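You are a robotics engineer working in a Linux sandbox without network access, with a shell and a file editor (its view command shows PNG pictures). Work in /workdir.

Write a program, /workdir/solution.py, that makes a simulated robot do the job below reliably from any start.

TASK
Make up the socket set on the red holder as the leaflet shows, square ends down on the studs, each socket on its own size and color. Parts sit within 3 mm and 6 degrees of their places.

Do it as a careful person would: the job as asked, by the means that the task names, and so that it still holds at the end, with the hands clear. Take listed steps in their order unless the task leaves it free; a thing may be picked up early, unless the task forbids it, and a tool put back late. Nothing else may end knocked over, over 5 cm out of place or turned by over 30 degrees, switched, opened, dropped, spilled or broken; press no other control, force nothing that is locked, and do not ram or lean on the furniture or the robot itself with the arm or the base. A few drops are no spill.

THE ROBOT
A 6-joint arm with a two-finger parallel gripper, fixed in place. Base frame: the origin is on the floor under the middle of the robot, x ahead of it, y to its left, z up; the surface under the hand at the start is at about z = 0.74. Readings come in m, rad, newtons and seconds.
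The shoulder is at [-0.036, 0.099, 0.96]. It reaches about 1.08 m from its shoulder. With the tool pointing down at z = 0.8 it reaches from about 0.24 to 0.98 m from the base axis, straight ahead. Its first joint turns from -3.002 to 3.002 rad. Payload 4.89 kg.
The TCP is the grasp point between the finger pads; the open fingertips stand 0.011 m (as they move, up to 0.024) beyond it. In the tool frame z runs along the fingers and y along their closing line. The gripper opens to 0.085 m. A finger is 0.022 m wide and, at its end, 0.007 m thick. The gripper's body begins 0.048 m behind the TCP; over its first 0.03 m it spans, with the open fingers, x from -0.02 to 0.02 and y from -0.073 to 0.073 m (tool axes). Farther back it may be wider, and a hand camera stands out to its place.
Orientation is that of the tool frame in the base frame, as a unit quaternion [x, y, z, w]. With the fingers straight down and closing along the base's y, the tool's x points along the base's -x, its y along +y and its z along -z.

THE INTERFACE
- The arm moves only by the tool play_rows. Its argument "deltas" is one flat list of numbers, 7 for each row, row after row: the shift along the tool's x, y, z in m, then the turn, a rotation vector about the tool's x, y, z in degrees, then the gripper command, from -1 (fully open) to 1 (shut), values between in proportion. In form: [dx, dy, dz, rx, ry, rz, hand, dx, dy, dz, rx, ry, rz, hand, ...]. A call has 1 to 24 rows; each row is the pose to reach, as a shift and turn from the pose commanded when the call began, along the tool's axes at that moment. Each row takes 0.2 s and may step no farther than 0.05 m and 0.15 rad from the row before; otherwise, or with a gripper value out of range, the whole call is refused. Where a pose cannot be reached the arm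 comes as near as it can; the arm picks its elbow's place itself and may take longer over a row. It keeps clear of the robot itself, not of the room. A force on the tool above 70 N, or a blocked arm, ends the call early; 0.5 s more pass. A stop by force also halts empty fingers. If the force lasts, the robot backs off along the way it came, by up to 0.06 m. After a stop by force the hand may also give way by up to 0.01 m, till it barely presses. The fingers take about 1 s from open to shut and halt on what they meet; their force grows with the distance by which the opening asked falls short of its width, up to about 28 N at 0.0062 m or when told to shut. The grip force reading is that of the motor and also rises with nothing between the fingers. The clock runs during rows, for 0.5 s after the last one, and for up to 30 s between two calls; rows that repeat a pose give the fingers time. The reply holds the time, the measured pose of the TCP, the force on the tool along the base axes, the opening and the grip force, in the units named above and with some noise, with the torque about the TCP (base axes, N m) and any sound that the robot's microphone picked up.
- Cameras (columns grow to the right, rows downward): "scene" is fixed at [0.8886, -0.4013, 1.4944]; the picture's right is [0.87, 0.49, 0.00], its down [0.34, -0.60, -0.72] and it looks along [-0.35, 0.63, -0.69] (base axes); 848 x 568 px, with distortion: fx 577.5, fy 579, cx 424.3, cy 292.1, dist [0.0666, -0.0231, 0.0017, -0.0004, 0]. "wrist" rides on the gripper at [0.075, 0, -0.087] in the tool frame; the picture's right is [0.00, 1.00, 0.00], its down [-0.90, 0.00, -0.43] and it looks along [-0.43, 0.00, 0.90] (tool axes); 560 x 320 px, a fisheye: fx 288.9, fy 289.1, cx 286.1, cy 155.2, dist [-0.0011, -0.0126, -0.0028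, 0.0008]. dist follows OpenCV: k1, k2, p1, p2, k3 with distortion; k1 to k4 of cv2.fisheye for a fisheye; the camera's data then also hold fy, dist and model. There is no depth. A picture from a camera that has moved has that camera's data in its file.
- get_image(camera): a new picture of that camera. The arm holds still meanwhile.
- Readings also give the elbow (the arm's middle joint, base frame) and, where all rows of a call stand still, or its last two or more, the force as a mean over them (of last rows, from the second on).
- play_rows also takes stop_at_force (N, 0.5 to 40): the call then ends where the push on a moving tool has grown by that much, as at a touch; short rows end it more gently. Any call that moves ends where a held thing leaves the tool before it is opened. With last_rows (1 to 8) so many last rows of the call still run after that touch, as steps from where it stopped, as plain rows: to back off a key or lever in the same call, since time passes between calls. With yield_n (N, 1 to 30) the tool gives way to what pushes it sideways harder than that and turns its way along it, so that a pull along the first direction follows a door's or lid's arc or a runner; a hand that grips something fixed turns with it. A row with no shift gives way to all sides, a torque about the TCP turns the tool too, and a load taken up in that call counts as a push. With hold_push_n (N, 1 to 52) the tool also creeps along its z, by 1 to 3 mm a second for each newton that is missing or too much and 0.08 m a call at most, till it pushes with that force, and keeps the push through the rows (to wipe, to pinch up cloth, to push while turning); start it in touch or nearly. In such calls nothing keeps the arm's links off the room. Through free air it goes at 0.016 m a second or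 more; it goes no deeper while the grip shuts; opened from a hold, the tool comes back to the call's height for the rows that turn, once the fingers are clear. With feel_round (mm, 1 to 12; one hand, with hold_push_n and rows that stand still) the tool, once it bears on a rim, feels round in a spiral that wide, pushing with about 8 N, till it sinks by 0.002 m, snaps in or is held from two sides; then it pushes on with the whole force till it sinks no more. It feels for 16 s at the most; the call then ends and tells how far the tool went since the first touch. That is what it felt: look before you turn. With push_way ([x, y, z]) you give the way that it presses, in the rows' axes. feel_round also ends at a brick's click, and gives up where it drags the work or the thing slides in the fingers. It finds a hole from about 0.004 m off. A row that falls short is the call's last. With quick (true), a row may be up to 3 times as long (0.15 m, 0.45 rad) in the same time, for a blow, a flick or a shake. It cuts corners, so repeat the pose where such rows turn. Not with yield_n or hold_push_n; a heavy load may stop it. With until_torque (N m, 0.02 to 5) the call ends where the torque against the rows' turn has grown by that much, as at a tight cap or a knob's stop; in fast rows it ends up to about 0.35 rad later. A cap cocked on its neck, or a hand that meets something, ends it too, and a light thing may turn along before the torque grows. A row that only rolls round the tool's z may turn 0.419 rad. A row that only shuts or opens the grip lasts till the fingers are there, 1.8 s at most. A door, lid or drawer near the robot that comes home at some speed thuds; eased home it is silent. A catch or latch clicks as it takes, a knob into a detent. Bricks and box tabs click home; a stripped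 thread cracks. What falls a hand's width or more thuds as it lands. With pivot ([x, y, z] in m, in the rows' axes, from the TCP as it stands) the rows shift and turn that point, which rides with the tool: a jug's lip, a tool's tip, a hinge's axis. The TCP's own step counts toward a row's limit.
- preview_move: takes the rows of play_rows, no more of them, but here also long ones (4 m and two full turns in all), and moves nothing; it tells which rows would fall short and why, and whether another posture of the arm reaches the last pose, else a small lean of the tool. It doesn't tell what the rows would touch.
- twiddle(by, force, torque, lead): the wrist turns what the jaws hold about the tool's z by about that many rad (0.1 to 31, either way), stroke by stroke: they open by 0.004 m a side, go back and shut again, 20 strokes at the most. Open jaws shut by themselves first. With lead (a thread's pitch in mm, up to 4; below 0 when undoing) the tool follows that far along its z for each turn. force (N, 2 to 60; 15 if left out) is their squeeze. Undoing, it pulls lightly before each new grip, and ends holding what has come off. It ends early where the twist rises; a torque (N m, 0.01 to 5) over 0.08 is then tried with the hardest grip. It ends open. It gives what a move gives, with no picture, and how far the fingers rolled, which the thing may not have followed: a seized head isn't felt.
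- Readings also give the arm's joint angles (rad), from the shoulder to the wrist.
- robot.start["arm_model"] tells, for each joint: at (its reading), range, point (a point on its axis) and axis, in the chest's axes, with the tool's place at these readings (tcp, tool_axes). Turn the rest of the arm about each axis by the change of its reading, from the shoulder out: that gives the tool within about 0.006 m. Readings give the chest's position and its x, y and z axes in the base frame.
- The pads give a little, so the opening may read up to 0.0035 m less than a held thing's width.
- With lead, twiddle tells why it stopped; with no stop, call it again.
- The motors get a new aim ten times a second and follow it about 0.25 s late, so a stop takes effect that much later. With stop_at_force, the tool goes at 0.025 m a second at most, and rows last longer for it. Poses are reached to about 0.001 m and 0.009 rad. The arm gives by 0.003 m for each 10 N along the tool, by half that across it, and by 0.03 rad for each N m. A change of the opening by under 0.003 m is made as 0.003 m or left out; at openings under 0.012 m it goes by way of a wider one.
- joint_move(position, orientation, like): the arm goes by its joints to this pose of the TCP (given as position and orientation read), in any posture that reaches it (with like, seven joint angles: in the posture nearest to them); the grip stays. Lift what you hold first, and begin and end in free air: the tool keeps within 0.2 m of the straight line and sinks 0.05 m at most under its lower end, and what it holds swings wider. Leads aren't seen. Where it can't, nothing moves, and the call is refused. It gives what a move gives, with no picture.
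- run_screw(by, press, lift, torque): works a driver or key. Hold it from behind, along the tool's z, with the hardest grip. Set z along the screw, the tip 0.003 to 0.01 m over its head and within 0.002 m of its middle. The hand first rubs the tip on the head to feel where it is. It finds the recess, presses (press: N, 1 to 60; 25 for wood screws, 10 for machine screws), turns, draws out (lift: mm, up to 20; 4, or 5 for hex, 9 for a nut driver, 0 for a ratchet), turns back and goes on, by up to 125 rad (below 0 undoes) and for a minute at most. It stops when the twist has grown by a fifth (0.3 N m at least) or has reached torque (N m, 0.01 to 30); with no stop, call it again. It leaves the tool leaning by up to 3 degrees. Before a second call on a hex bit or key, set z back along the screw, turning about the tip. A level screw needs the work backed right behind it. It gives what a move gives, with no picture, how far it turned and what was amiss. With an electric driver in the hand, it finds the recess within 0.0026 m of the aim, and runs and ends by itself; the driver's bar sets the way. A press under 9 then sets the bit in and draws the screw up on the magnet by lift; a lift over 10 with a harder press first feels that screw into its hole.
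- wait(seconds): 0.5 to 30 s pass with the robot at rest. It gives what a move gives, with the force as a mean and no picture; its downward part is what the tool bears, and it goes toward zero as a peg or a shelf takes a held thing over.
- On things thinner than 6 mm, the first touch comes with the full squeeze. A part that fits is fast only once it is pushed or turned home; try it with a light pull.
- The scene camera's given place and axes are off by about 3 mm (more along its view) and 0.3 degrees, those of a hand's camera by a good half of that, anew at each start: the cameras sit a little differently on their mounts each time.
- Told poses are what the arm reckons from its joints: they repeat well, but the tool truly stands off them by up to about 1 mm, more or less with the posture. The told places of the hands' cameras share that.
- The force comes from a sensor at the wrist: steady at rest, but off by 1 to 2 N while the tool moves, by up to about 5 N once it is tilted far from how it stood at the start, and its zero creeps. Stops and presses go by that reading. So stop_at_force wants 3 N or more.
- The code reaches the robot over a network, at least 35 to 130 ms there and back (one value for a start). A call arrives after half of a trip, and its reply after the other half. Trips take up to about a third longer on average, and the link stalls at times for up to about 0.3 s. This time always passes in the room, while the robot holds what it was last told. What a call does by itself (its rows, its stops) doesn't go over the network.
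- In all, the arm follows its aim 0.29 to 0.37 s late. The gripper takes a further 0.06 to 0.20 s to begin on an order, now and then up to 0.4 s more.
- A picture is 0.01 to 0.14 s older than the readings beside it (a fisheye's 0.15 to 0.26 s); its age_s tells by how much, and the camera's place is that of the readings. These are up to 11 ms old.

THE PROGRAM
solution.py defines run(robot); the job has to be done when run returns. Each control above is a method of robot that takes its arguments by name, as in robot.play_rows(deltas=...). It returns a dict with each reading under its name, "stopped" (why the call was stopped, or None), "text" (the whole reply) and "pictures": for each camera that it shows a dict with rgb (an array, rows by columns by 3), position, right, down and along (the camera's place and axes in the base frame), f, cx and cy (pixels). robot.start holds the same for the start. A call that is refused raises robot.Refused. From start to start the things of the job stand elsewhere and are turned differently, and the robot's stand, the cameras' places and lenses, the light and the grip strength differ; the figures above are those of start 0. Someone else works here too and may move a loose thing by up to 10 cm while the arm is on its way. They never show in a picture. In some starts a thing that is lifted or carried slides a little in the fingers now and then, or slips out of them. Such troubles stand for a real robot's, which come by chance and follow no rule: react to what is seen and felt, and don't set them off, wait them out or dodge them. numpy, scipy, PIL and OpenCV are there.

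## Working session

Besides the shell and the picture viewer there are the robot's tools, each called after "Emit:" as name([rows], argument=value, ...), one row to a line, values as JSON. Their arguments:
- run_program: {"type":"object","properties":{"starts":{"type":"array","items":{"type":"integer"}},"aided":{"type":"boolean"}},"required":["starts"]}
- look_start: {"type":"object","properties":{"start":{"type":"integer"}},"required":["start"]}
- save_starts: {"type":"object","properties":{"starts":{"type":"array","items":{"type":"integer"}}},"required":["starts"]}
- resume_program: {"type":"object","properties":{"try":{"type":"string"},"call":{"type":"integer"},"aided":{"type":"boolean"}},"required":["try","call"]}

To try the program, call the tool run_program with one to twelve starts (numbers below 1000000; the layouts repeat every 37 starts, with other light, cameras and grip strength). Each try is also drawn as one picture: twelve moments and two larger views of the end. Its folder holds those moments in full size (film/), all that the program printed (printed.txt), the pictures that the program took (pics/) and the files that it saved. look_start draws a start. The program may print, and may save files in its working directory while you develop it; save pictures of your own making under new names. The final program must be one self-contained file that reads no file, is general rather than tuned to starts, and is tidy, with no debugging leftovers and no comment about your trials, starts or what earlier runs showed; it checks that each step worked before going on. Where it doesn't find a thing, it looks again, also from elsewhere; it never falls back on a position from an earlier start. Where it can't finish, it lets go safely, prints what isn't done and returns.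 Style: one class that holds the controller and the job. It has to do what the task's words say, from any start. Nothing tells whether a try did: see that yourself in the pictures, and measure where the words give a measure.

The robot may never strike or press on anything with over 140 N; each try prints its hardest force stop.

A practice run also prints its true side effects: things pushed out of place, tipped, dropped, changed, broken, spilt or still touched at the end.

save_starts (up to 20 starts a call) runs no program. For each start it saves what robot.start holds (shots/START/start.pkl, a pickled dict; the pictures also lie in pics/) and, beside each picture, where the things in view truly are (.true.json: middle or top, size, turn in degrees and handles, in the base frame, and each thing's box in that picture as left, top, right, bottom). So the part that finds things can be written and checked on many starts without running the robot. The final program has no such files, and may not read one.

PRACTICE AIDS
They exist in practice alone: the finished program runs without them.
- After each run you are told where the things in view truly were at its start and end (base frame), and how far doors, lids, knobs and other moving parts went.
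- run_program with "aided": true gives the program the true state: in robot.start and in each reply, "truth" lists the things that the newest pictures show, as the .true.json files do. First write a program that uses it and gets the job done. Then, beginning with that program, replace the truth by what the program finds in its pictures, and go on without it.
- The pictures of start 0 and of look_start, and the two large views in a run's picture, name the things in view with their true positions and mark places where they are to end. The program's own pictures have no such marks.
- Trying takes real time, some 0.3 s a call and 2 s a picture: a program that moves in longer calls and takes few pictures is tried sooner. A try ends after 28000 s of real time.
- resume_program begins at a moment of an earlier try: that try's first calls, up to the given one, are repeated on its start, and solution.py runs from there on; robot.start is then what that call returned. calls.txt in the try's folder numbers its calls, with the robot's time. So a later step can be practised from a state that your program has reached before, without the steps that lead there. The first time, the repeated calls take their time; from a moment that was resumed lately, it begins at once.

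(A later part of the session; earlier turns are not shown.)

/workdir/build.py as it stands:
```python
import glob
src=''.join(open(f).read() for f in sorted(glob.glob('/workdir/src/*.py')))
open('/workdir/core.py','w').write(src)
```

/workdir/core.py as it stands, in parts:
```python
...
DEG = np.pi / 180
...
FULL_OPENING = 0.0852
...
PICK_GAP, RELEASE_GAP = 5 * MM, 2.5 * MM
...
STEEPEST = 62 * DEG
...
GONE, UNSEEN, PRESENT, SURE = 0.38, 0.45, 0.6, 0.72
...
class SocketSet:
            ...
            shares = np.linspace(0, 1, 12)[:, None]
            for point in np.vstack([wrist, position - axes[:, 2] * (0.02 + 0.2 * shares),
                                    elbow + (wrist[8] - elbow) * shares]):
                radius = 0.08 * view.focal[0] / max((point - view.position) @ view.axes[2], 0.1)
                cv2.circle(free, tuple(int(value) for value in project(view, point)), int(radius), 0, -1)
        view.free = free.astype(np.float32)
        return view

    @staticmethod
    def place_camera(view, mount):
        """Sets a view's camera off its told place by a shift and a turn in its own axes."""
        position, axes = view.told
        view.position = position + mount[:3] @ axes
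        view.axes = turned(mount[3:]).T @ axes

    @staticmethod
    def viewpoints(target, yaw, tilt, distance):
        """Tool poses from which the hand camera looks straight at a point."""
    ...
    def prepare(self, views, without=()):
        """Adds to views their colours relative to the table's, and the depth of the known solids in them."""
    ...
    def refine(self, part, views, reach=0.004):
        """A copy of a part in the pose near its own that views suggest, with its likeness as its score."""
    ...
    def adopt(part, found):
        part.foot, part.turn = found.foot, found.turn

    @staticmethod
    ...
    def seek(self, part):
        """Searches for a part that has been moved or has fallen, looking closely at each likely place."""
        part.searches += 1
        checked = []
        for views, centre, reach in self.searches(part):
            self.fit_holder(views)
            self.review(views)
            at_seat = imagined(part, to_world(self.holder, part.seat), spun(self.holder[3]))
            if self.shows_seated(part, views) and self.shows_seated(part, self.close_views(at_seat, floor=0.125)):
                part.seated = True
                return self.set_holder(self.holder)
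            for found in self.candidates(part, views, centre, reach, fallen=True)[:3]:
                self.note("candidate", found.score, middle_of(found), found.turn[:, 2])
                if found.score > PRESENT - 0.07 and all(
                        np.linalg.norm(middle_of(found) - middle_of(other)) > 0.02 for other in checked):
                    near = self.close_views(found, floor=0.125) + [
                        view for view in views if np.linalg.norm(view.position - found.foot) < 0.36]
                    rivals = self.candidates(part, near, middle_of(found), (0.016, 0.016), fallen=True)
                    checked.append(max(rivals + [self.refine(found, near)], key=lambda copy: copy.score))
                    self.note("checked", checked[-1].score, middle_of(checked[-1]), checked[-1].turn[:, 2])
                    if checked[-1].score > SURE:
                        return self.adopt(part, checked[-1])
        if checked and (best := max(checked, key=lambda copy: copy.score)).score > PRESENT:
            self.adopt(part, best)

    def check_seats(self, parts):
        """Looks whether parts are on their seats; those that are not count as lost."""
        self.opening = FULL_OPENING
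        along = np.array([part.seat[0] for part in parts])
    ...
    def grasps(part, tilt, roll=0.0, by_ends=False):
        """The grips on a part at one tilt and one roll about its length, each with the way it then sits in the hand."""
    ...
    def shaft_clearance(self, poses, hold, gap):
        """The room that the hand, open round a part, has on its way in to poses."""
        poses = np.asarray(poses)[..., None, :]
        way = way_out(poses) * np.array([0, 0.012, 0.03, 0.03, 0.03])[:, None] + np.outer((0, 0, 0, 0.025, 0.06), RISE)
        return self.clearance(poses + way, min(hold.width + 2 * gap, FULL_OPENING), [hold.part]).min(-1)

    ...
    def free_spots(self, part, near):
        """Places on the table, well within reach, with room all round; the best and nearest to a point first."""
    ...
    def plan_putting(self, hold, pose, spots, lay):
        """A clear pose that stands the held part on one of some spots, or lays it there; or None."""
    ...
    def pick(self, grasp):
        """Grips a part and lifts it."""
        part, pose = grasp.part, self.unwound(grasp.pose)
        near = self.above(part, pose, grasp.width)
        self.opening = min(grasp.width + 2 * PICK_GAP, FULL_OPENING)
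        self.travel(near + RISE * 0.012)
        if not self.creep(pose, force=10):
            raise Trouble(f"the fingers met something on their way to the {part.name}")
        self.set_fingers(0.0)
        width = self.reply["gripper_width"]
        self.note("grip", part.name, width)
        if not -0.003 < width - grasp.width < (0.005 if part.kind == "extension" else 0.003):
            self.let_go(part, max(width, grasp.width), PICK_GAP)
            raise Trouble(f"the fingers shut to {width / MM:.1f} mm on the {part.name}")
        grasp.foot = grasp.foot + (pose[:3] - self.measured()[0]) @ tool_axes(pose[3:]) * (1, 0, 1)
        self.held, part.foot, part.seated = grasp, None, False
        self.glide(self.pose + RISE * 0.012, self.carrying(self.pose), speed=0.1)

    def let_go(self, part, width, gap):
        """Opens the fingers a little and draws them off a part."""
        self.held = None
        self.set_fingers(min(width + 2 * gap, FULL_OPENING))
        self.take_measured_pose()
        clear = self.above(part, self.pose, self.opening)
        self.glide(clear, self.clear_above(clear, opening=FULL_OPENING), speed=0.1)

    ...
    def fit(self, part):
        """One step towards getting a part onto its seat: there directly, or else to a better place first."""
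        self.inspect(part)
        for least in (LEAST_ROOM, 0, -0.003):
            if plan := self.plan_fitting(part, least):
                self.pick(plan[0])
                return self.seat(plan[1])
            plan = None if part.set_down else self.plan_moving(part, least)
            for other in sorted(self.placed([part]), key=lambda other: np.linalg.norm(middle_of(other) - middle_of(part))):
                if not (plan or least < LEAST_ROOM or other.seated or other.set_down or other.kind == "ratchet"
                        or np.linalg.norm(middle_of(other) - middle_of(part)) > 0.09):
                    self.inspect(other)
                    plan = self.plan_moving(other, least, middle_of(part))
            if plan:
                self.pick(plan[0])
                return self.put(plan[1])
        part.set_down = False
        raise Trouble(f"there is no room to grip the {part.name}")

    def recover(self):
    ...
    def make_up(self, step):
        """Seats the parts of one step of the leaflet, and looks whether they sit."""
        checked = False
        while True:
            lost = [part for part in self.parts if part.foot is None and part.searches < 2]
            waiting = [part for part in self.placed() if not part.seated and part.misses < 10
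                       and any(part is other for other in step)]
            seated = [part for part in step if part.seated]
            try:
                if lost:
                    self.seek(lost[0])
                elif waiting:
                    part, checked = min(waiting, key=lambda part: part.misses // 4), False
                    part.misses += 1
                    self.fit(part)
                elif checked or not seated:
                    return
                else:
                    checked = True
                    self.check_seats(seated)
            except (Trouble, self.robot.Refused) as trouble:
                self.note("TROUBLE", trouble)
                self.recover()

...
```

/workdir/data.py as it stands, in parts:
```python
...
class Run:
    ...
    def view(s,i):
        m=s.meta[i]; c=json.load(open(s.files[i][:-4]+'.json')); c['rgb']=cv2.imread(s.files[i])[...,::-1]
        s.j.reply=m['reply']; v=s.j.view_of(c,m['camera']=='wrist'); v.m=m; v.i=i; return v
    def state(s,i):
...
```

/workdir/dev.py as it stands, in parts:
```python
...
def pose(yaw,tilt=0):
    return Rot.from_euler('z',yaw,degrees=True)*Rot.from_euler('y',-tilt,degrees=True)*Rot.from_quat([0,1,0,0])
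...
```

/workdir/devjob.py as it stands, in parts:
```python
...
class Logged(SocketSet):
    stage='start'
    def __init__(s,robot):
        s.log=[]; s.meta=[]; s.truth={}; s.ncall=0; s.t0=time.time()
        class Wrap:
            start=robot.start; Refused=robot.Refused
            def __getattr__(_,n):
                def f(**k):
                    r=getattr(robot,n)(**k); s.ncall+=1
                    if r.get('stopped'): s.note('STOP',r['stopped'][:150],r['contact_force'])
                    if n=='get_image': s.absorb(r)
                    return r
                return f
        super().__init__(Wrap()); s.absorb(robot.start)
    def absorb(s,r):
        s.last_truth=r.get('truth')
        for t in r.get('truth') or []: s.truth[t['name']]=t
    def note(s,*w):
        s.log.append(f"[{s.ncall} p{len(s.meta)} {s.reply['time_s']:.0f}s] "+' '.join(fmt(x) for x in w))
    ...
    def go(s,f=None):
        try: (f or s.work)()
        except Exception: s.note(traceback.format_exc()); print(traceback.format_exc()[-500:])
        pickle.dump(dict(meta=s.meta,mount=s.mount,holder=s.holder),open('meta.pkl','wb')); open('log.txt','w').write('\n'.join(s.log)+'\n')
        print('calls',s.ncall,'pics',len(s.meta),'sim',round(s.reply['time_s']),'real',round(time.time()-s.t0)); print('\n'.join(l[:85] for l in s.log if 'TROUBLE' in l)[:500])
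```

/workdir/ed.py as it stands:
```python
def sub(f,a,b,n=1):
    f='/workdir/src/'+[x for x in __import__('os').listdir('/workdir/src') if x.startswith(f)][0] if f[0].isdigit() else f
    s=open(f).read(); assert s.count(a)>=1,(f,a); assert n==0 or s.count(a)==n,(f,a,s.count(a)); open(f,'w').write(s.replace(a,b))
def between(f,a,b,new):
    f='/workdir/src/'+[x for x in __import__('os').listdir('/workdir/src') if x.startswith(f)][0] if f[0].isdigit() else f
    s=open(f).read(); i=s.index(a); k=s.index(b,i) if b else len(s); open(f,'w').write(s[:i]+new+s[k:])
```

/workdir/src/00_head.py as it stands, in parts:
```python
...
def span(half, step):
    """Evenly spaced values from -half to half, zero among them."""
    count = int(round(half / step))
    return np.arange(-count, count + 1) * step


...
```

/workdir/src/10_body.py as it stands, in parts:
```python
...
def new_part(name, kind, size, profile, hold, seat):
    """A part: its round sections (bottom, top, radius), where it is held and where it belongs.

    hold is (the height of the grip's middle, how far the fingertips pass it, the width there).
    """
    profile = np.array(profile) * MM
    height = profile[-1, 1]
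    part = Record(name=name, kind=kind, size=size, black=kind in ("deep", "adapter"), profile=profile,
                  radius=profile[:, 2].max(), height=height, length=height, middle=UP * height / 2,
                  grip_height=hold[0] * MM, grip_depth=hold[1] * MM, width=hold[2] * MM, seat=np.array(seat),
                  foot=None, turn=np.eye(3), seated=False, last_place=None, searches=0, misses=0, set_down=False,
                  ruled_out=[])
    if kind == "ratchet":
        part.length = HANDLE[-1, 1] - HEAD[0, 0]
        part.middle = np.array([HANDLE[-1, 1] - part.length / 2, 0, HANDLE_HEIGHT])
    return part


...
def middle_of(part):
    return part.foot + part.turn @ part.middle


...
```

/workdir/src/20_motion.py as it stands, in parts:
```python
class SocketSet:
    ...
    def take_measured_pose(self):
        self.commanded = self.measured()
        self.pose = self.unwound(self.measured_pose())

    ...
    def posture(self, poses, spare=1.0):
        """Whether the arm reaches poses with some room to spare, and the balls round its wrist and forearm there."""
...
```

View /workdir/v/a.png

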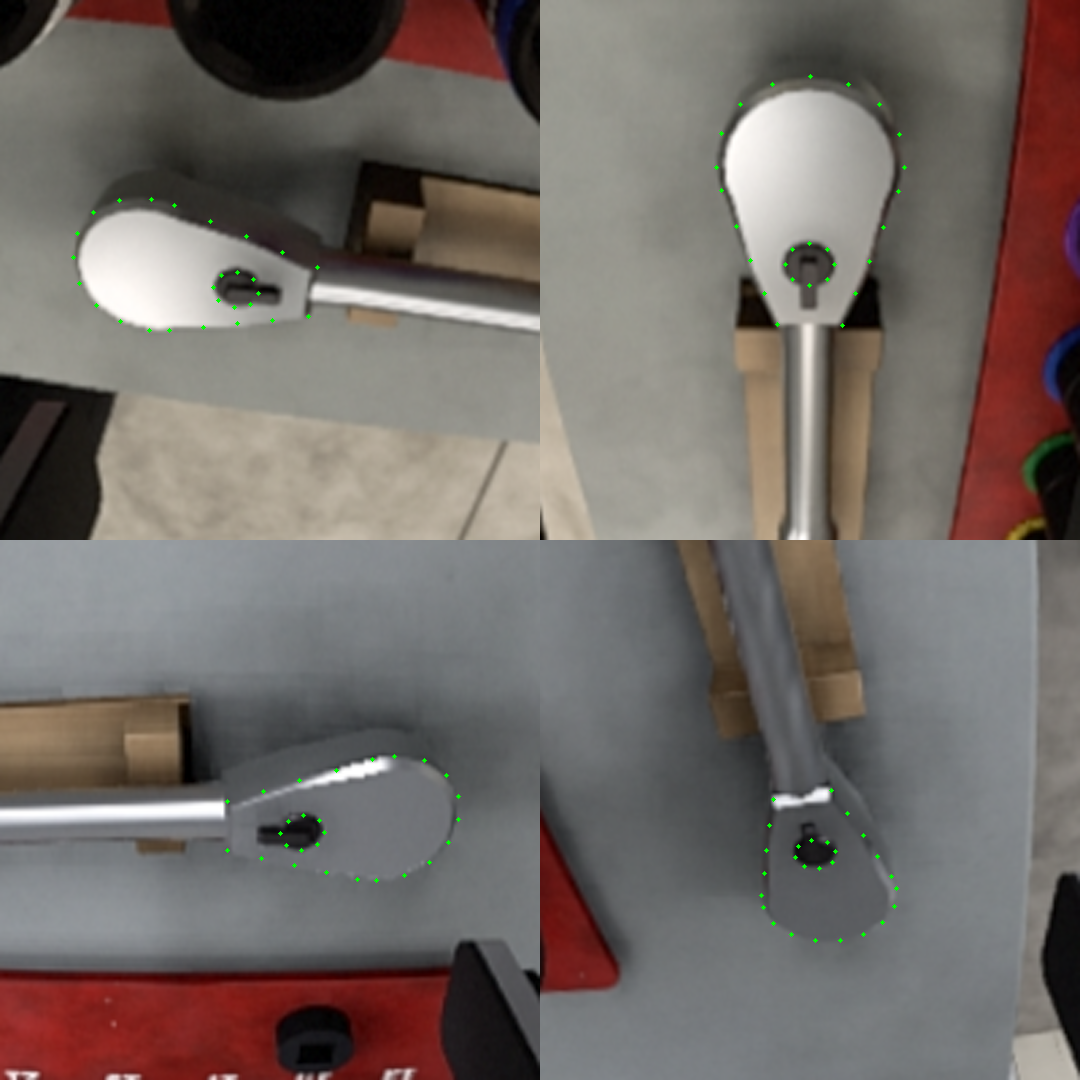

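```bash
cd /workdir; python - <<'E'
from ed import *
sub('10','misses=0, set_down=False,\n                  ruled_out=[])','misses=0, set_down=False,\n                  score=1.0, ruled_out=[])')
sub('50','''        part.foot, part.turn = found.foot, found.turn
''' if 0 else '''    @staticmethod
    def lose(''','''    def doubt(self, part):
        """Rules out the place of a part that could not be gripped there, unless it was plain to see."""
        if part.score < SURE:
            part.ruled_out.append(middle_of(part))
            self.lose(part, middle_of(part) if part.last_place is None else part.last_place)

    @staticmethod
    def lose(''')
sub('50','part.foot, part.turn = found.foot, found.turn','part.foot, part.turn, part.score = found.foot, found.turn, found.score')
sub('50','''            self.adopt(part, best)

''','''            self.adopt(part, best)
        else:
            part.ruled_out = []

''')
sub('70','''            self.let_go(part, max(width, grasp.width), PICK_GAP)
''','''            self.let_go(part, max(width, grasp.width), PICK_GAP)
            self.doubt(part)
''')
sub('70','self.held, part.foot, part.seated = grasp, None, False','self.held, part.foot, part.seated, part.searches, part.ruled_out = grasp, None, False, 0, []')
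sub('80','''        part.set_down = False
''','''        part.set_down = False
        self.doubt(part)
''')
sub('80','part.searches < 2]','part.searches < 3]')
sub('devjob.py','''                def f(**k):
                    r=getattr(robot,n)(**k); s.ncall+=1
''','''                def f(**k):
                    if n=='play_rows' and s.held and s.drop_in is not None:
                        d=np.reshape(k['deltas'],(-1,7)).copy()
                        if s.drop_in<len(d):
                            at=s.drop_in; s.drop_in=None; d=d[:at+4]; d[at:,6]=1-2*min(s.held.width+0.008,FULL_OPENING)/FULL_OPENING
                            robot.play_rows(deltas=[float(x) for x in d.ravel()]); s.note('TEST DROP',s.held.part.name)
                            r=robot.play_rows(deltas=[0.,0,0,0,0,0,1]*3); s.ncall+=2; r['stopped']='test drop'; return r
                        s.drop_in-=len(d)
                    r=getattr(robot,n)(**k); s.ncall+=1
''')
sub('devjob.py',"    stage='start'\n","    stage='start'; drop_in=None\n")
open('devjob.py','a').write('''
class Stress(Logged):
    "lets go of parts on purpose at a random moment of their first carry"
    share=1.0; dropped=(); lo=0.1
    def glide(s,*goals,speed=0.22):
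        if s.held and speed==0.14 and s.held.part.name not in s.dropped:
            s.dropped+=(s.held.part.name,)
            if not hasattr(s,'rng'): s.rng=np.random.default_rng(int(abs(s.holder[0])*1e6))
            if s.rng.random()<s.share:
                P=np.array([s.pose,*goals]); n=sum(int(max(np.linalg.norm(c[:3])/0.028,np.abs(c[3:]).sum()/0.13))+3 for c in np.diff(P,axis=0) if np.abs(c).max()>1e-4)
                s.drop_in=int(s.rng.uniform(s.lo,0.9)*n)
        try: super().glide(*goals,speed=speed)
        finally: s.drop_in=None
''')
E
python build.py; cat > solution.py <<'E'
import sys
sys.path.insert(0, '/workdir')
from devjob import *
def run(robot):
    Stress(robot).go()
E
```

```text
(no output)
```

Emit:
run_program(starts=[7,8,9,10], aided=true)

```text
start 7: the program ran to its end; ended at 4534 s after 1707 calls; force stops 0; side effects: so ratchet on the floor; picture: runs/016_start7/film.png
truly, at the start (base frame, m): socket holder middle [0.625, 0.268, 0.759], turned -51.0 degrees; red banded socket middle [0.148, 0.435, 0.759], turned -40.0 degrees; red banded deep socket middle [0.785, 0.054, 0.779], turned 35.0 degrees; orange banded socket middle [0.889, 0.199, 0.759], turned -44.0 degrees; orange banded deep socket middle [0.847, 0.151, 0.779], turned 149.0 degrees; yellow banded socket middle [0.52, 0.52, 0.759], turned 66.0 degrees; yellow banded deep socket middle [0.855, 0.004, 0.779], turned 96.0 degrees; green banded socket middle [0.307, 0.396, 0.759], turned -32.0 degrees; green banded deep socket middle [0.402, 0.528, 0.779], turned -11.0 degrees; blue banded socket middle [0.7, -0.036, 0.759], turned -50.0 degrees; blue banded deep socket middle [0.323, 0.598, 0.779], turned 56.0 degrees; purple banded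 socket middle [0.971, 0.103, 0.759], turned -18.0 degrees; purple banded deep socket middle [0.464, 0.489, 0.779], turned 101.0 degrees; white banded socket middle [0.733, 0.025, 0.759], turned -4.0 degrees; white banded deep socket middle [0.37, 0.456, 0.779], turned 44.0 degrees; square drive adapter middle [0.276, 0.527, 0.759], turned -156.0 degrees
truly, at the end (base frame, m): socket holder middle [0.628, 0.268, 0.759], turned -50.0 degrees; red banded socket middle [0.524, 0.379, 0.771], turned -48.0 degrees; red banded deep socket middle [0.579, 0.425, 0.791], turned 132.0 degrees; orange banded socket middle [0.548, 0.35, 0.771], turned 42.0 degrees; orange banded deep socket middle [0.603, 0.396, 0.791], turned -48.0 degrees; yellow banded socket middle [0.573, 0.32, 0.771], turned 132.0 degrees; yellow banded deep socket middle [0.628, 0.366, 0.791], turned 42.0 degrees; green banded socket middle [0.6, 0.289, 0.771], turned -48.0 degrees; green banded deep socket middle [0.655, 0.335, 0.791], turned -48.0 degrees; blue banded socket middle [0.627, 0.255, 0.771], turned -50.0 degrees; blue banded deep socket middle [0.683, 0.302, 0.791], turned 42.0 degrees; purple banded socket middle [0.658, 0.22, 0.771], turned -51.0 degrees; purple banded deep socket middle [0.712, 0.266, 0.791], turned 40.0 degrees; white banded socket middle [0.689, 0.182, 0.771], turned 40.0 degrees; white banded deep socket middle [0.744, 0.228, 0.791], turned 130.0 degrees; square drive adapter middle [0.723, 0.142, 0.771], turned -50.0 degrees
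Not done: extension, ratchet.
calls 1707 pics 531 sim 4534 real 3440
[36 p14 126s] TROUBLE the red deep socket slipped out of the fingers
[177 p64 508s] TROUBLE the orange deep socket slipped out of the fingers
[315 p112 877s] TROUBLE the yellow deep socket slipped out of the fingers
[371 p125 1020s] TROUBLE a move was stopped: test drop
[383 p127 1043s] TROUBLE the green deep socket is no longer where it was
[439 p140 1191s] TROUBLE the blue deep socket slipped out of the fingers
[513 p155 1384s] TROUBLE the purple deep socket slipped out of the fingers
[539 p16

start 8: the program ran to its end; ended at 5532 s after 1995 calls; force stops 0; side effects: none; picture: runs/016_start8/film.png
truly, at the start (base frame, m): socket holder middle [0.591, 0.269, 0.759], turned -47.0 degrees; red banded socket middle [0.378, 0.395, 0.759], turned -41.0 degrees; red banded deep socket middle [0.638, -0.006, 0.779], turned -76.0 degrees; orange banded socket middle [0.739, 0.044, 0.759], turned -19.0 degrees; orange banded deep socket middle [0.8, 0.101, 0.779], turned -69.0 degrees; yellow banded socket middle [0.493, 0.088, 0.759], turned 143.0 degrees; yellow banded deep socket middle [0.981, 0.201, 0.779], turned 169.0 degrees; green banded socket middle [0.539, 0.654, 0.759], turned -62.0 degrees; green banded deep socket middle [0.369, 0.269, 0.779], turned 131.0 degrees; blue banded socket middle [0.864, 0.035, 0.759], turned -165.0 degrees; blue banded deep socket middle [0.354, 0.497, 0.779], turned -96.0 degrees; purple banded socket middle [0.606, 0.049, 0.759], turned 167.0 degrees; purple banded deep socket middle [0.475, 0.478, 0.779], turned -67.0 degrees; white banded socket middle [0.802, -0.094, 0.759], turned -83.0 degrees; white banded deep socket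 middle [0.601, 0.488, 0.779], turned 54.0 degrees; square drive adapter middle [0.522, 0.529, 0.759], turned -113.0 degrees
truly, at the end (base frame, m): socket holder middle [0.591, 0.269, 0.759], turned -47.0 degrees; red banded socket middle [0.481, 0.374, 0.771], turned 46.0 degrees; red banded deep socket middle [0.533, 0.423, 0.791], turned -44.0 degrees; orange banded socket middle [0.507, 0.346, 0.771], turned -44.0 degrees; orange banded deep socket middle [0.559, 0.396, 0.791], turned -44.0 degrees; yellow banded socket middle [0.534, 0.318, 0.771], turned 136.0 degrees; yellow banded deep socket middle [0.586, 0.367, 0.791], turned 136.0 degrees; green banded socket middle [0.562, 0.288, 0.771], turned -134.0 degrees; green banded deep socket middle [0.614, 0.337, 0.791], turned 133.0 degrees; blue banded socket middle [0.592, 0.257, 0.771], turned -47.0 degrees; blue banded deep socket middle [0.644, 0.306, 0.791], turned -134.0 degrees; purple banded socket middle [0.624, 0.223, 0.771], turned -138.0 degrees; purple banded deep socket middle [0.676, 0.272, 0.791], turned -44.0 degrees; white banded socket middle [0.658, 0.187, 0.771], turned -47.0 degrees; white banded deep socket middle [0.71, 0.236, 0.791], turned -134.0 degrees; square drive adapter middle [0.694, 0.148, 0.771], turned -44.0 degrees
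Not done: extension, ratchet.
calls 1995 pics 606 sim 5532 real 4109
[36 p14 125s] TROUBLE the red deep socket slipped out of the fingers
[59 p22 182s] TROUBLE the red deep socket slipped out of the fingers
[185 p68 537s] TROUBLE the orange deep socket slipped out of the fingers
[233 p79 665s] TROUBLE the yellow deep socket slipped out of the fingers
[277 p90 779s] TROUBLE the green deep socket slipped out of the fingers
[318 p101 878s] TROUBLE the blue deep socket slipped out of the fingers
[441 p147 1228s] TROUBLE the purple deep socket slipped out of the finge

start 9: the program ran to its end; ended at 4657 s after 1745 calls; force stops 0; side effects: none; picture: runs/016_start9/film.png
truly, at the start (base frame, m): socket holder middle [0.667, 0.226, 0.759], turned -46.0 degrees; red banded socket middle [0.455, 0.458, 0.759], turned -53.0 degrees; red banded deep socket middle [0.774, -0.153, 0.779], turned 170.0 degrees; orange banded socket middle [1.004, 0.19, 0.759], turned 118.0 degrees; orange banded deep socket middle [0.859, 0.054, 0.779], turned -50.0 degrees; yellow banded socket middle [0.383, 0.253, 0.759], turned -145.0 degrees; yellow banded deep socket middle [0.991, 0.114, 0.779], turned 14.0 degrees; green banded socket middle [0.514, 0.611, 0.759], turned -59.0 degrees; green banded deep socket middle [0.413, 0.302, 0.779], turned -121.0 degrees; blue banded socket middle [0.746, 0.357, 0.759], turned 102.0 degrees; blue banded deep socket middle [0.274, 0.414, 0.779], turned 112.0 degrees; purple banded socket middle [0.895, 0.001, 0.759], turned -87.0 degrees; purple banded deep socket middle [0.545, 0.432, 0.779], turned 115.0 degrees; white banded socket middle [0.783, -0.079, 0.759], turned -121.0 degrees; white banded deep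 socket middle [0.502, 0.501, 0.779], turned 37.0 degrees; square drive adapter middle [0.582, 0.47, 0.759], turned 0.0 degrees
truly, at the end (base frame, m): socket holder middle [0.668, 0.227, 0.759], turned -46.0 degrees; red banded socket middle [0.557, 0.33, 0.771], turned -43.0 degrees; red banded deep socket middle [0.609, 0.38, 0.791], turned -133.0 degrees; orange banded socket middle [0.583, 0.303, 0.771], turned 47.0 degrees; orange banded deep socket middle [0.761, 0.124, 0.762], turned 132.0 degrees; yellow banded socket middle [0.61, 0.275, 0.771], turned 137.0 degrees; yellow banded deep socket middle [0.663, 0.325, 0.791], turned 134.0 degrees; green banded socket middle [0.639, 0.245, 0.771], turned -43.0 degrees; green banded deep socket middle [0.691, 0.295, 0.791], turned -133.0 degrees; blue banded socket middle [0.669, 0.214, 0.771], turned 134.0 degrees; blue banded deep socket middle [0.721, 0.264, 0.791], turned 45.0 degrees; purple banded socket middle [0.701, 0.181, 0.771], turned 47.0 degrees; purple banded deep socket middle [0.753, 0.231, 0.791], turned 47.0 degrees; white banded socket middle [0.736, 0.145, 0.771], turned -134.0 degrees; white banded deep socket middle [0.787, 0.195, 0.791], turned 136.0 degrees; square drive adapter middle [0.715, 0.163, 0.809], turned -35.0 degrees
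Not done: orange deep socket, adapter, ratchet.
calls 1745 pics 557 sim 4657 real 3482
[36 p14 124s] TROUBLE the red deep socket slipped out of the fingers
[82 p25 233s] TROUBLE the orange deep socket slipped out of the fingers
[172 p66 482s] TROUBLE there is no room to grip the orange deep socket
[340 p144 956s] TROUBLE there is no room to grip the orange deep socket
[354 p146 998s] TROUBLE the yellow deep socket slipped out of the fingers
[480 p192 1351s] TROUBLE a move was stopped: test drop
[518 p197 1446s] TROUBLE the blue deep socket slipped out of the fingers
[659 p245 1851

start 10: the program ran to its end; ended at 4775 s after 1738 calls; force stops 0; side effects: none; picture: runs/016_start10/film.png
truly, at the start (base frame, m): socket holder middle [0.644, 0.32, 0.759], turned -47.0 degrees; red banded socket middle [0.71, 0.492, 0.759], turned 52.0 degrees; red banded deep socket middle [0.999, 0.083, 0.779], turned 50.0 degrees; orange banded socket middle [0.87, 0.169, 0.759], turned 163.0 degrees; orange banded deep socket middle [0.843, 0.056, 0.779], turned -153.0 degrees; yellow banded socket middle [0.446, 0.554, 0.759], turned -123.0 degrees; yellow banded deep socket middle [0.692, 0.035, 0.779], turned 171.0 degrees; green banded socket middle [0.304, 0.455, 0.759], turned 36.0 degrees; green banded deep socket middle [0.475, 0.482, 0.779], turned 123.0 degrees; blue banded socket middle [0.604, 0.047, 0.759], turned -95.0 degrees; blue banded deep socket middle [0.504, 0.524, 0.779], turned -21.0 degrees; purple banded socket middle [0.958, -0.033, 0.759], turned 19.0 degrees; purple banded deep socket middle [0.363, 0.337, 0.779], turned 12.0 degrees; white banded socket middle [0.756, 0.059, 0.759], turned 40.0 degrees; white banded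 deep socket middle [0.299, 0.387, 0.779], turned -54.0 degrees; square drive adapter middle [0.365, 0.52, 0.759], turned 25.0 degrees
truly, at the end (base frame, m): socket holder middle [0.644, 0.32, 0.759], turned -47.0 degrees; red banded socket middle [0.348, 0.396, 0.751], turned 141.0 degrees; red banded deep socket middle [0.588, 0.475, 0.791], turned 45.0 degrees; orange banded socket middle [0.561, 0.399, 0.771], turned 135.0 degrees; orange banded deep socket middle [0.614, 0.447, 0.791], turned -135.0 degrees; yellow banded socket middle [0.617, 0.409, 0.762], turned 20.0 degrees; yellow banded deep socket middle [0.64, 0.419, 0.791], turned -137.0 degrees; green banded socket middle [0.615, 0.34, 0.771], turned 135.0 degrees; green banded deep socket middle [0.668, 0.388, 0.791], turned 45.0 degrees; blue banded socket middle [0.644, 0.308, 0.771], turned -135.0 degrees; blue banded deep socket middle [0.697, 0.357, 0.791], turned -45.0 degrees; purple banded socket middle [0.676, 0.274, 0.771], turned 45.0 degrees; purple banded deep socket middle [0.729, 0.323, 0.791], turned -45.0 degrees; white banded socket middle [0.71, 0.237, 0.771], turned 135.0 degrees; white banded deep socket middle [0.763, 0.286, 0.791], turned 135.0 degrees; square drive adapter middle [0.745, 0.198, 0.771], turned 45.0 degrees
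Not done: yellow short socket, red short socket, extension.
calls 1738 pics 568 sim 4775 real 3652
[40 p14 134s] TROUBLE the red deep socket slipped out of the fingers
[182 p62 528s] TROUBLE the orange deep socket slipped out of the fingers
[228 p73 649s] TROUBLE the yellow deep socket slipped out of the fingers
[255 p81 716s] TROUBLE a move was stopped: test drop
[292 p86 803s] TROUBLE the blue deep socket slipped out of the fingers
[336 p97 906s] TROUBLE the purple deep socket slipped out of the fingers
[394 p110 1055s] TROUBLE the white deep socket slipped out of the fingers
[525 p159 1411
```

```bash
cd /workdir; cat > t_log.py <<'E'
"one line per part: what happened"
import sys,re,glob
def summary(f):
    out={}; name=''
    for l in open(f):
        m=re.match(r'\[(\d+) p(\d+) (\d+)s\] (.*)',l)
        if not m: continue
        t=m[4]; w=t.split(); add=None
        if w[0]=='--': name=' '.join(w[1:3]); add=f' |p{m[2]}'
        elif w[0]=='SEEK': name=' '.join(x for x in w[1:3] if x[0]!='[' and x!='None'); add=f' S(p{m[2]})'
        elif w[0]=='checked': add=f' c{float(w[1]):.2f}'
        elif w[0]=='SOUGHT':
            z=re.findall(r'\[([^\]]*)\]',t); tl=re.search(r"'tilt': ([\d.]+)",t)
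            add=' ->'+('none' if 'False' in w[1] else f"z{float(z[0].split()[2])*1000-740:.0f},az{float(z[1].split()[2]):.1f}")+(f"[T{tl[1]}]" if tl else '')
        elif w[0]=='TEST': add=' DROP'
        elif w[0]=='PUT': add=' put'
        elif w[0]=='caught?' and float(w[2])>1: add=' OK'
        elif w[0]=='TROUBLE':
            add=' !'+next((v for k,v in {'slipped':'slip','test drop':'','no room':'noroom','shut to':'shut'+(re.findall(r'to ([\d.]+) mm',t) or [''])[0],'neighbour':'nbr','no longer':'gone','did not go':'noseat','met some':'met'}.items() if k in t),t[8:50])
        if add: out[name]=out.get(name,'')+add
    return out
if __name__=='__main__':
  for f in sorted(sum([glob.glob(f'/workdir/runs/{a}*/log.txt') for a in sys.argv[1:]],[])):
    print(f.split('/')[-2])
    for k,v in summary(f).items():
        v=v.replace(' DROP !slip',' DROP')
        if not re.fullmatch(r'( \|p\d+ put)? \|p\d+ OK',v): print('  ',k+':',v[:330])
E
python t_log.py 016_start7 016_start8
```

```text
016_start7
   red deep:  |p12 DROP S(p14) c0.65 c0.66 ->z19,az0.1[T90] |p55 put |p57 put |p59 OK
   orange deep:  |p62 DROP S(p64) c0.71 ->z11,az0.1[T90] |p103 put |p105 put |p107 OK
   yellow deep:  |p110 DROP S(p112) c0.76 ->z12,az0.0[T90] |p118 put |p120 OK
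   green deep:  |p123 DROP ! put |p125 !gone S(p127) c0.74 ->z13,az0.0[T90] |p133 put |p135 OK
   blue deep:  |p138 DROP S(p140) c0.75 ->z14,az0.1[T90] |p146 put |p148 put |p150 OK
   purple deep:  |p153 DROP S(p155) ->z51,az1.0[T0]
   white deep:  |p161 DROP S(p163) c0.69 ->z48,az1.0[T0] |p202 !slip S(p204) c0.71 ->z49,az1.0[T0] |p243 OK
   white short:  |p249 DROP S(p251) c0.80 ->z19,az1.0[T0] |p257 OK
   purple short:  |p260 DROP S(p262) ->z31,az1.0[T0]
   blue short:  |p268 DROP S(p270) c0.81 ->z19,az1.0[T0] |p276 OK
   green short:  |p279 DROP S(p281) c0.80 ->z28,az1.0[T0] |p287 OK
   yellow short:  |p290 DROP S(p292) c0.84 ->z22,az0.1[T90] |p298 !noroom |p300 !noroom |p302 put |p331 put |p333 OK
   orange short:  |p304 DROP S(p306) c0.84 ->z11,az0.0[T90] |p312 put |p314 OK
   red short:  |p317 DROP S(p319) c0.78 ->z22,az-0.1[T93] |p325 put |p327 put |p329 put |p336 OK
   adapter:  |p342 DROP S(p344) c0.61 c0.45 ->z12,az0.0[T90] |p385 put |p387 OK
   extension:  |p390 DROP S(p392) c0.75 ->z57,az0.2 |p398 !shut0.0 |p400 !shut0.0 S(p402) c0.70 c0.73 ->z50,az-0.1 |p422 !met |p424 !slip S(p426) c0.61 c0.62 c0.58 c0.70 c0.82 ->z46,az0.2 |p452 !shut0.0 |p454 !shut0.0 |p456 !shut0.0 |p458 !shut0.0 |p460 !shut0.0
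   ratchet:  |p463 DROP S(p465) c0.75 ->z18,az1.0 |p471 !noseat put |p474 !gone S(p476) c0.59 c0.59 c0.53 c0.54 c0.52 ->none S(p523) !the arm fell short of a pose !in recover the arm fell short of a pose !in recover the arm fell short of a pose !in recover the arm fell short of a pose !in recover the arm fell short of a pose S(p526) !the ar
016_start8
   red deep:  |p12 DROP S(p14) c0.83 ->z39,az1.0[T0] |p20 !slip S(p22) c0.68 ->z10,az0.0[T90] |p61 put |p63 OK
   orange deep:  |p66 DROP S(p68) c0.84 ->z39,az1.0[T0] |p74 OK
   yellow deep:  |p77 DROP S(p79) c0.83 ->z39,az1.0[T0] |p85 OK
   green deep:  |p88 DROP S(p90) c0.78 ->z47,az1.0[T0] |p96 OK
   blue deep:  |p99 DROP S(p101) c0.70 ->z14,az0.0[T90] |p140 put |p142 OK
   purple deep:  |p145 DROP S(p147) c0.68 ->z16,az0.0[T90] |p192 put |p194 put |p196 OK
   adapter:  S(p186) c0.75 ->z19,az1.0[T0] |p427 DROP S(p429) c0.70 c0.39 ->z32,az1.0[T0] |p470 OK
   white deep:  |p199 DROP S(p201) c0.65 ->z17,az0.1[T90] |p240 put |p242 OK
   white short:  |p248 DROP S(p250) c0.76 ->z19,az1.0[T0] |p256 OK
   purple short:  |p259 DROP S(p261) c0.76 ->z27,az-0.0[T93] |p267 !noroom |p269 !noroom |p271 !noroom S(p371) c0.78 ->z27,az-0.0[T90] |p404 put |p406 put |p408 OK
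   blue short:  |p273 DROP S(p275) c0.79 ->z16,az0.0[T90] |p281 put |p283 put |p285 put |p411 OK
   green short:  |p287 !slip S(p289) c0.72 c0.67 ->z19,az1.0[T0] |p330 DROP S(p332) c0.79 ->z15,az-0.1[T90] |p338 put |p340 OK
   yellow short:  |p343 !shut0.0 |p345 !gone S(p347) c0.81 ->z19,az1.0[T0] |p353 DROP S(p355) c0.85 ->z24,az0.8[T30] |p361 put |p414 OK
   orange short:  |p363 DROP S(p365) c0.73 ->z23,az0.0[T90] |p377 put !slip S(p379) c0.81 ->z13,az-0.1[T90] |p385 put |p387 OK
   red short:  |p390 DROP S(p392) c0.81 ->z22,az-0.0[T93] |p398 put |p400 put |p402 put |p417 put |p419 put |p421 OK
   extension:  |p473 DROP S(p475) c0.73 ->z10,az0.2 |p481 !shut22.8 S(p483) c0.68 c0.76 ->z49,az-0.1 |p503 !shut0.0 |p505 !shut0.0 |p507 !shut0.0 |p509 !shut0.0 |p511 !shut0.0 S(p513) c0.70 c0.71 c0.76 ->z47,az0.1 |p535 !shut0.0 |p537 !shut0.0 |p539 !shut0.0
   ratchet:  |p542 DROP S(p544) c0.69 c0.62 ->z28,az-0.4 |p585 put |p587 put |p589 put |p591 put |p593 put |p595 put |p597 put |p599 put |p601 put
```

```bash
cd /workdir; python t_log.py 016_start9 016_start10
```

```text
016_start10
   red deep:  |p12 DROP S(p14) c0.71 ->z10,az0.0[T90] |p53 put |p55 put |p57 OK
   orange deep:  |p60 DROP S(p62) c0.83 ->z48,az1.0[T0] |p68 OK
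   yellow deep:  |p71 DROP S(p73) ->z51,az1.0[T0]
   green deep:  |p79 DROP ! put |p81 OK
   blue deep:  |p84 DROP S(p86) c0.84 ->z39,az1.0[T0] |p92 OK
   purple deep:  |p95 DROP S(p97) c0.78 ->z35,az0.6[T58] |p103 put |p105 OK
   white deep:  |p108 DROP S(p110) c0.69 ->z18,az0.1[T90] |p149 put |p151 OK
   white short:  |p157 DROP S(p159) c0.78 ->z19,az1.0[T0] |p165 OK
   purple short:  |p168 DROP S(p170) c0.83 ->z17,az-0.0[T90] |p176 put |p178 OK
   blue short:  |p181 DROP S(p183) c0.76 ->z29,az1.0[T0] |p189 OK
   green short:  |p192 DROP S(p194) c0.82 ->z19,az1.0[T0] |p200 OK
   yellow short:  |p203 DROP S(p205) c0.77 ->z23,az0.0[T90] |p211 !noroom |p213 !noroom |p215 !noroom |p260 !noroom |p262 !noroom |p264 !noroom |p266 !noroom |p276 !noroom |p278 !noroom
   orange short:  |p217 DROP S(p219) c0.60 c0.56 c0.88 ->z29,az1.0[T0] |p241 put |p243 OK
   red short:  |p246 DROP S(p248) c0.80 ->z11,az0.0[T90] |p254 put |p256 put |p258 put |p268 put |p270 put |p272 put |p274 put |p280 put |p282 put
   adapter:  |p287 DROP S(p289) c0.66 c0.62 !there is no place to look from S(p330) c0.61 c0.60 c0.39 ->z33,az1.0[T0] |p373 OK
   extension:  |p376 DROP S(p378) c0.70 c0.75 ->z16,az0.0 |p398 !noroom |p400 !noroom |p402 !noroom |p404 !noroom |p406 !noroom |p408 !noroom |p410 !noroom |p412 !noroom |p414 !noroom S(p537) c0.70 c0.71 c0.80 ->z21,az-0.4
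   ratchet:  |p417 !noroom S(p421) c0.62 c0.61 c0.59 c0.64 c0.61 c0.60 ->z28,az0.3 |p470 !met |p472 !met |p474 !met |p478 !shut19.4 S(p482) ->none S(p519) c0.73 ->z29,az1.0 |p525 DROP S(p527) c0.77 ->z17,az0.7 |p533 !gone |p559 put |p561 OK
016_start9
   red deep:  |p12 DROP S(p14) c0.80 ->z39,az1.0[T0] |p20 OK
   orange deep:  |p23 DROP S(p25) c0.61 ->z20,az0.1[T90] |p64 !noroom S(p66) ->none[T90] S(p103) c0.63 ->z21,az0.1[T90] |p142 !noroom
   yellow deep:  |p144 DROP S(p146) c0.68 ->z7,az0.2[T90] |p185 put |p187 OK
   green deep:  |p190 DROP ! put |p192 OK
   blue deep:  |p195 DROP S(p197) c0.69 ->z37,az0.4[T71] |p236 put |p238 put |p240 OK
   purple deep:  |p243 DROP S(p245) c0.66 ->z16,az0.0[T90] |p284 put |p286 OK
   white deep:  |p289 DROP S(p291) c0.72 ->z18,az0.1[T90] |p336 put |p338 OK
   red short:  S(p330) c0.80 ->z19,az1.0[T0] |p417 DROP S(p419) c0.74 ->z6,az0.3[T90] |p425 put |p427 OK
   white short:  |p344 DROP S(p346) c0.88 ->z38,az0.4[T63] |p352 put |p354 OK
   purple short:  |p357 DROP S(p359) c0.85 ->z29,az-0.0[T88] |p365 put |p367 OK
   blue short:  |p370 DROP S(p372) c0.82 ->z38,az0.9[T15] |p378 OK
   green short:  |p381 DROP S(p383) c0.78 ->z19,az1.0[T0] |p389 OK
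   yellow short:  |p392 DROP S(p394) c0.82 ->z19,az1.0[T0] |p400 OK
   orange short:  |p403 DROP S(p405) c0.75 ->z12,az-0.0[T90] |p411 put |p413 put |p415 put |p430 OK
   adapter:  |p436 DROP S(p438) c0.59 c0.43 ->none[T0] S(p479) !there is no place to look from S(p495) !there is no place to look from
   extension:  |p511 DROP ! put |p513 OK
   ratchet:  |p517 DROP S(p519) c0.78 ->z18,az1.0 |p525 !met |p527 !met |p529 !noseat put |p532 OK S(p538) c0.76 ->z35,az-0.9 |p544 put |p546 put |p548 put |p550 put |p552 put
```

```bash
cd /workdir; cat > lg.sh <<'E'
#!/bin/bash
# lg.sh RUN pFROM pTO
awk -v a=$2 -v b=$3 '{p=substr($2,2)+0; if(p>=a&&p<=b) print}' runs/$1/log.txt | grep -vE "STOP stopped in row .*force on the tool changed|\] border|\] review|seated\?|SOUGHT" | sed -E 's/^\[([0-9]+) (p[0-9]+) [0-9]+s\]/\1 \2/' | cut -c1-${4:-120}
E
chmod +x lg.sh; ./lg.sh 016_start10 254 260; ./lg.sh 016_start8 398 404;  ./lg.sh 016_start8 417 422
```

```text
871 p254 checked 0.8023 [0.543 0.507 0.751] [-0.602 -0.798 0.023]
871 p254 -- red short socket
875 p256 inspect 0.8743 [0.129 0.309 -0.061]
875 p256 true-mine [-0.2 -0.5 -0.4] tilt 90 yaw -4
875 p256 pick [0.544 0.508 0.766] [-217. 0. 3.] w 0.038 room 0.004041
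880 p256 grip red short socket 0.0384
881 p256 PUT [0.349 0.397 0.766] [-217. -0. 0.]
886 p256 -- red short socket
890 p258 inspect 0.8177 [0.765 1.04 0.21]
890 p258 true-mine [-0. -1.7 -0.5] tilt 90 yaw -12
890 p258 pick [0.348 0.395 0.768] [52. -0. 0.] w 0.0224 room 0.006233
893 p258 grip red short socket 0.0217
894 p258 PUT [0.347 0.393 0.767] [52. 1. 0.]
899 p258 -- red short socket
903 p260 inspect 0.8065 [-0.552 0.474 0.261]
903 p260 true-mine [-0.4 -1.3 -0.4] tilt 90 yaw -23
903 p260 pick [0.346 0.394 0.768] [51. -0. 0.] w 0.0224 room 0.006151
906 p260 grip red short socket 0.0217
907 p260 PUT [0.347 0.394 0.767] [51. 1. 0.]
912 p260 -- yellow short socket
1219 p398 checked 0.8124 [0.511 0.387 0.762] [0.951 0.307 -0.021]
1219 p398 -- red short socket
1223 p400 inspect 0.7771 [0.293 0.189 -0.237]
1223 p400 true-mine [-1.2 -1.5 -0.2] tilt 93 yaw 29
1223 p400 pick [0.515 0.389 0.778] [21. -0. 0.] w 0.0224 room -0.00207
1226 p400 grip red short socket 0.0216
1227 p400 PUT [0.653 0.45 0.768] [11. 3. 0.]
1232 p400 -- red short socket
1236 p402 inspect 0.7294 [-0.678 0.69 -0.341]
1236 p402 true-mine [-0.7 -1.8 0.3] tilt 90 yaw 32
1236 p402 pick [0.653 0.45 0.767] [11. -0. 0.] w 0.0224 room 0.005903
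1239 p402 grip red short socket 0.0216
1240 p402 PUT [0.653 0.45 0.768] [11. 2. 0.]
1245 p402 -- red short socket
1249 p404 inspect 0.7287 [-0.133 0.645 -0.486]
1249 p404 true-mine [-0.2 -1.6 0.4] tilt 90 yaw 34
1249 p404 pick [0.654 0.45 0.767] [10. -0. 0.] w 0.0224 room 0.005903
1252 p404 grip red short socket 0.0216
1253 p404 PUT [0.654 0.45 0.768] [10. -1. -0.]
1258 p404 -- purple short socket
1341 p417 held true-mine [0.8 -1.5 -0.4] tilt 0
1343 p417 press 12 [0. 0. 6.] 0 -0.02 [-4.7 -0.7 17.]
1344 p417 press 15.5 [0. 0. 16.] 8 -0.03 [-0.2 -0.7 -0.4]
1345 p417 press 16 [0. 0. 16.] -8 -0.02 [-0.2 -0.4 -0.7]
1345 p417 caught? short 0.1
1346 p417 press 12.2 [0. 0. 6.5] 4 -0.03 [-3.8 -2.2 15.]
1347 p417 press 11.9 [0. 0. 6.5] -4 -0.03 [-3.6 -2.4 14.8]
1348 p417 press 5.9 [0. 0. 6.5] -29 -0.03 [-0.4 -0.9 -0.2]
1349 p417 press 5.8 [0. 0. 5.9] -21 -0.26 [-3.1 1.2 0.6]
1350 p417 press 5.4 [0. 0. 5.9] -37 0.26 [-3.6 -0.5 0.7]
1350 p417 caught? short 5.2
1351 p417 press -0.1 [0. 0. -1.1] -29 -0.17 [-2.9 0.2 5.]
1352 p417 press -0.3 [0. 0. -7.1] -29 -0.11 [-7. 0.9 17.5]
1354 p417 -- red short socket
1358 p419 inspect 0.8164 [0.775 0.632 0.229]
1358 p419 true-mine [-1.6 -1.1 -0.3] tilt 90 yaw -17
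1358 p419 pick [0.654 0.449 0.768] [-173. 0. 0.] w 0.0224 room 0.006257
1361 p419 grip red short socket 0.0216
1362 p419 PUT [0.422 0.498 0.767] [-173. 4. 0.]
1367 p419 -- red short socket
1372 p421 inspect 0.8339 [-2.362 -0.015 -1.346]
1372 p421 true-mine [0.2 -1.5 1.3] tilt 90 yaw -24
1372 p421 pick [0.428 0.498 0.769] [4. -42. 0.] w 0.0224 room 0.005723
1376 p421 grip red short socket 0.0216
1377 p421 PUT [0.4 0.496 0.773] [4. 44. -0.]
1382 p421 -- red short socket
```

```bash
cd /workdir; cat >> data.py <<'E'
def at(run,i,k=None):
    "state after the inspection whose last picture is i-1"
    r=Run(run); j=r.state(i-1); j.table=r.meta[i-1]['table']; j.take_measured_pose(); j.note=lambda *w:0
    if k is not None:
        p=j.parts[k]; vs=j.prepare([r.view(i-2),r.view(i-1)],[p]); j.adopt(p,j.refine(p,vs)); return r,j,p
    return r,j
np.set_printoptions(precision=3,suppress=True,linewidth=200)
E
cat > t_x.py <<'E'
from data import *
r,j,p=at('016_start10',258,13); print(p.foot,p.turn[:,2],len(j.free_spots(p,middle_of(p))))
spots=j.free_spots(p,middle_of(p))
for tilt in span(60,6)*DEG:
    gs=[g for g in j.grasps(p,tilt) if np.abs(g.upright[1:]).max()<STEEPEST]
    for g in gs: print(round(tilt/DEG),np.round(g.pose[3:]/DEG),np.round(g.upright/DEG),j.shaft_clearance([g.pose],g,PICK_GAP),j.posture(g.pose).reached, j.plan_putting(g,g.pose,spots,False))
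print(np.array(spots)[:,:2].T)
E
python t_x.py
```

```text
[0.362 0.413 0.751] [-0.61  -0.793  0.02 ] 14
-60 [-128.  -60.    0.] [-0. 29. -0.] [-1.] False [ 0.355  0.409  0.775 -2.052  0.504 -0.   ]
-54 [-128.  -54.    0.] [-0. 35. -0.] [-1.] False [ 0.354  0.411  0.774 -1.877  0.609 -0.   ]
-48 [-128.  -48.    0.] [-0. 41. -0.] [-1.] False [ 0.346  0.413  0.773 -1.354  0.713 -0.   ]
-42 [-128.  -42.    0.] [-0. 47. -0.] [-1.] False [ 0.345  0.413  0.772 -1.354  0.818 -0.   ]
-36 [-128.  -36.    0.] [-0. 53. -0.] [-1.] False None
-30 [-128.  -30.    0.] [-0. 59. -0.] [-1.] False None
30 [52. 30.  0.] [-180.  -59.   -0.] [-1.] False [ 0.36   0.411  0.77   0.915 -1.028 -0.   ]
36 [52. 36.  0.] [-180.  -53.   -0.] [-1.] False [ 0.36   0.411  0.771  0.915 -0.923 -0.   ]
42 [52. 42.  0.] [-180.  -47.   -0.] [-1.] False [ 0.36   0.41   0.772  0.915 -0.818 -0.   ]
48 [52. 48.  0.] [-180.  -41.   -0.] [-1.] False [ 0.359  0.41   0.773  0.915 -0.713 -0.   ]
54 [52. 54.  0.] [-180.  -35.   -0.] [-1.] False [ 0.358  0.409  0.774  0.915 -0.609 -0.   ]
60 [52. 60.  0.] [-180.  -29.   -0.] [-1.] False [ 0.357  0.407  0.775  0.915 -0.504 -0.   ]
[[ 0.349  0.319  0.382  0.38   0.416  0.45   0.704  0.493  0.747  0.78   0.421  0.352  0.745  0.814]
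 [ 0.397  0.43   0.427  0.364  0.458  0.509  0.01   0.528  0.029  0.059  0.34   0.46  -0.013  0.09 ]]
```

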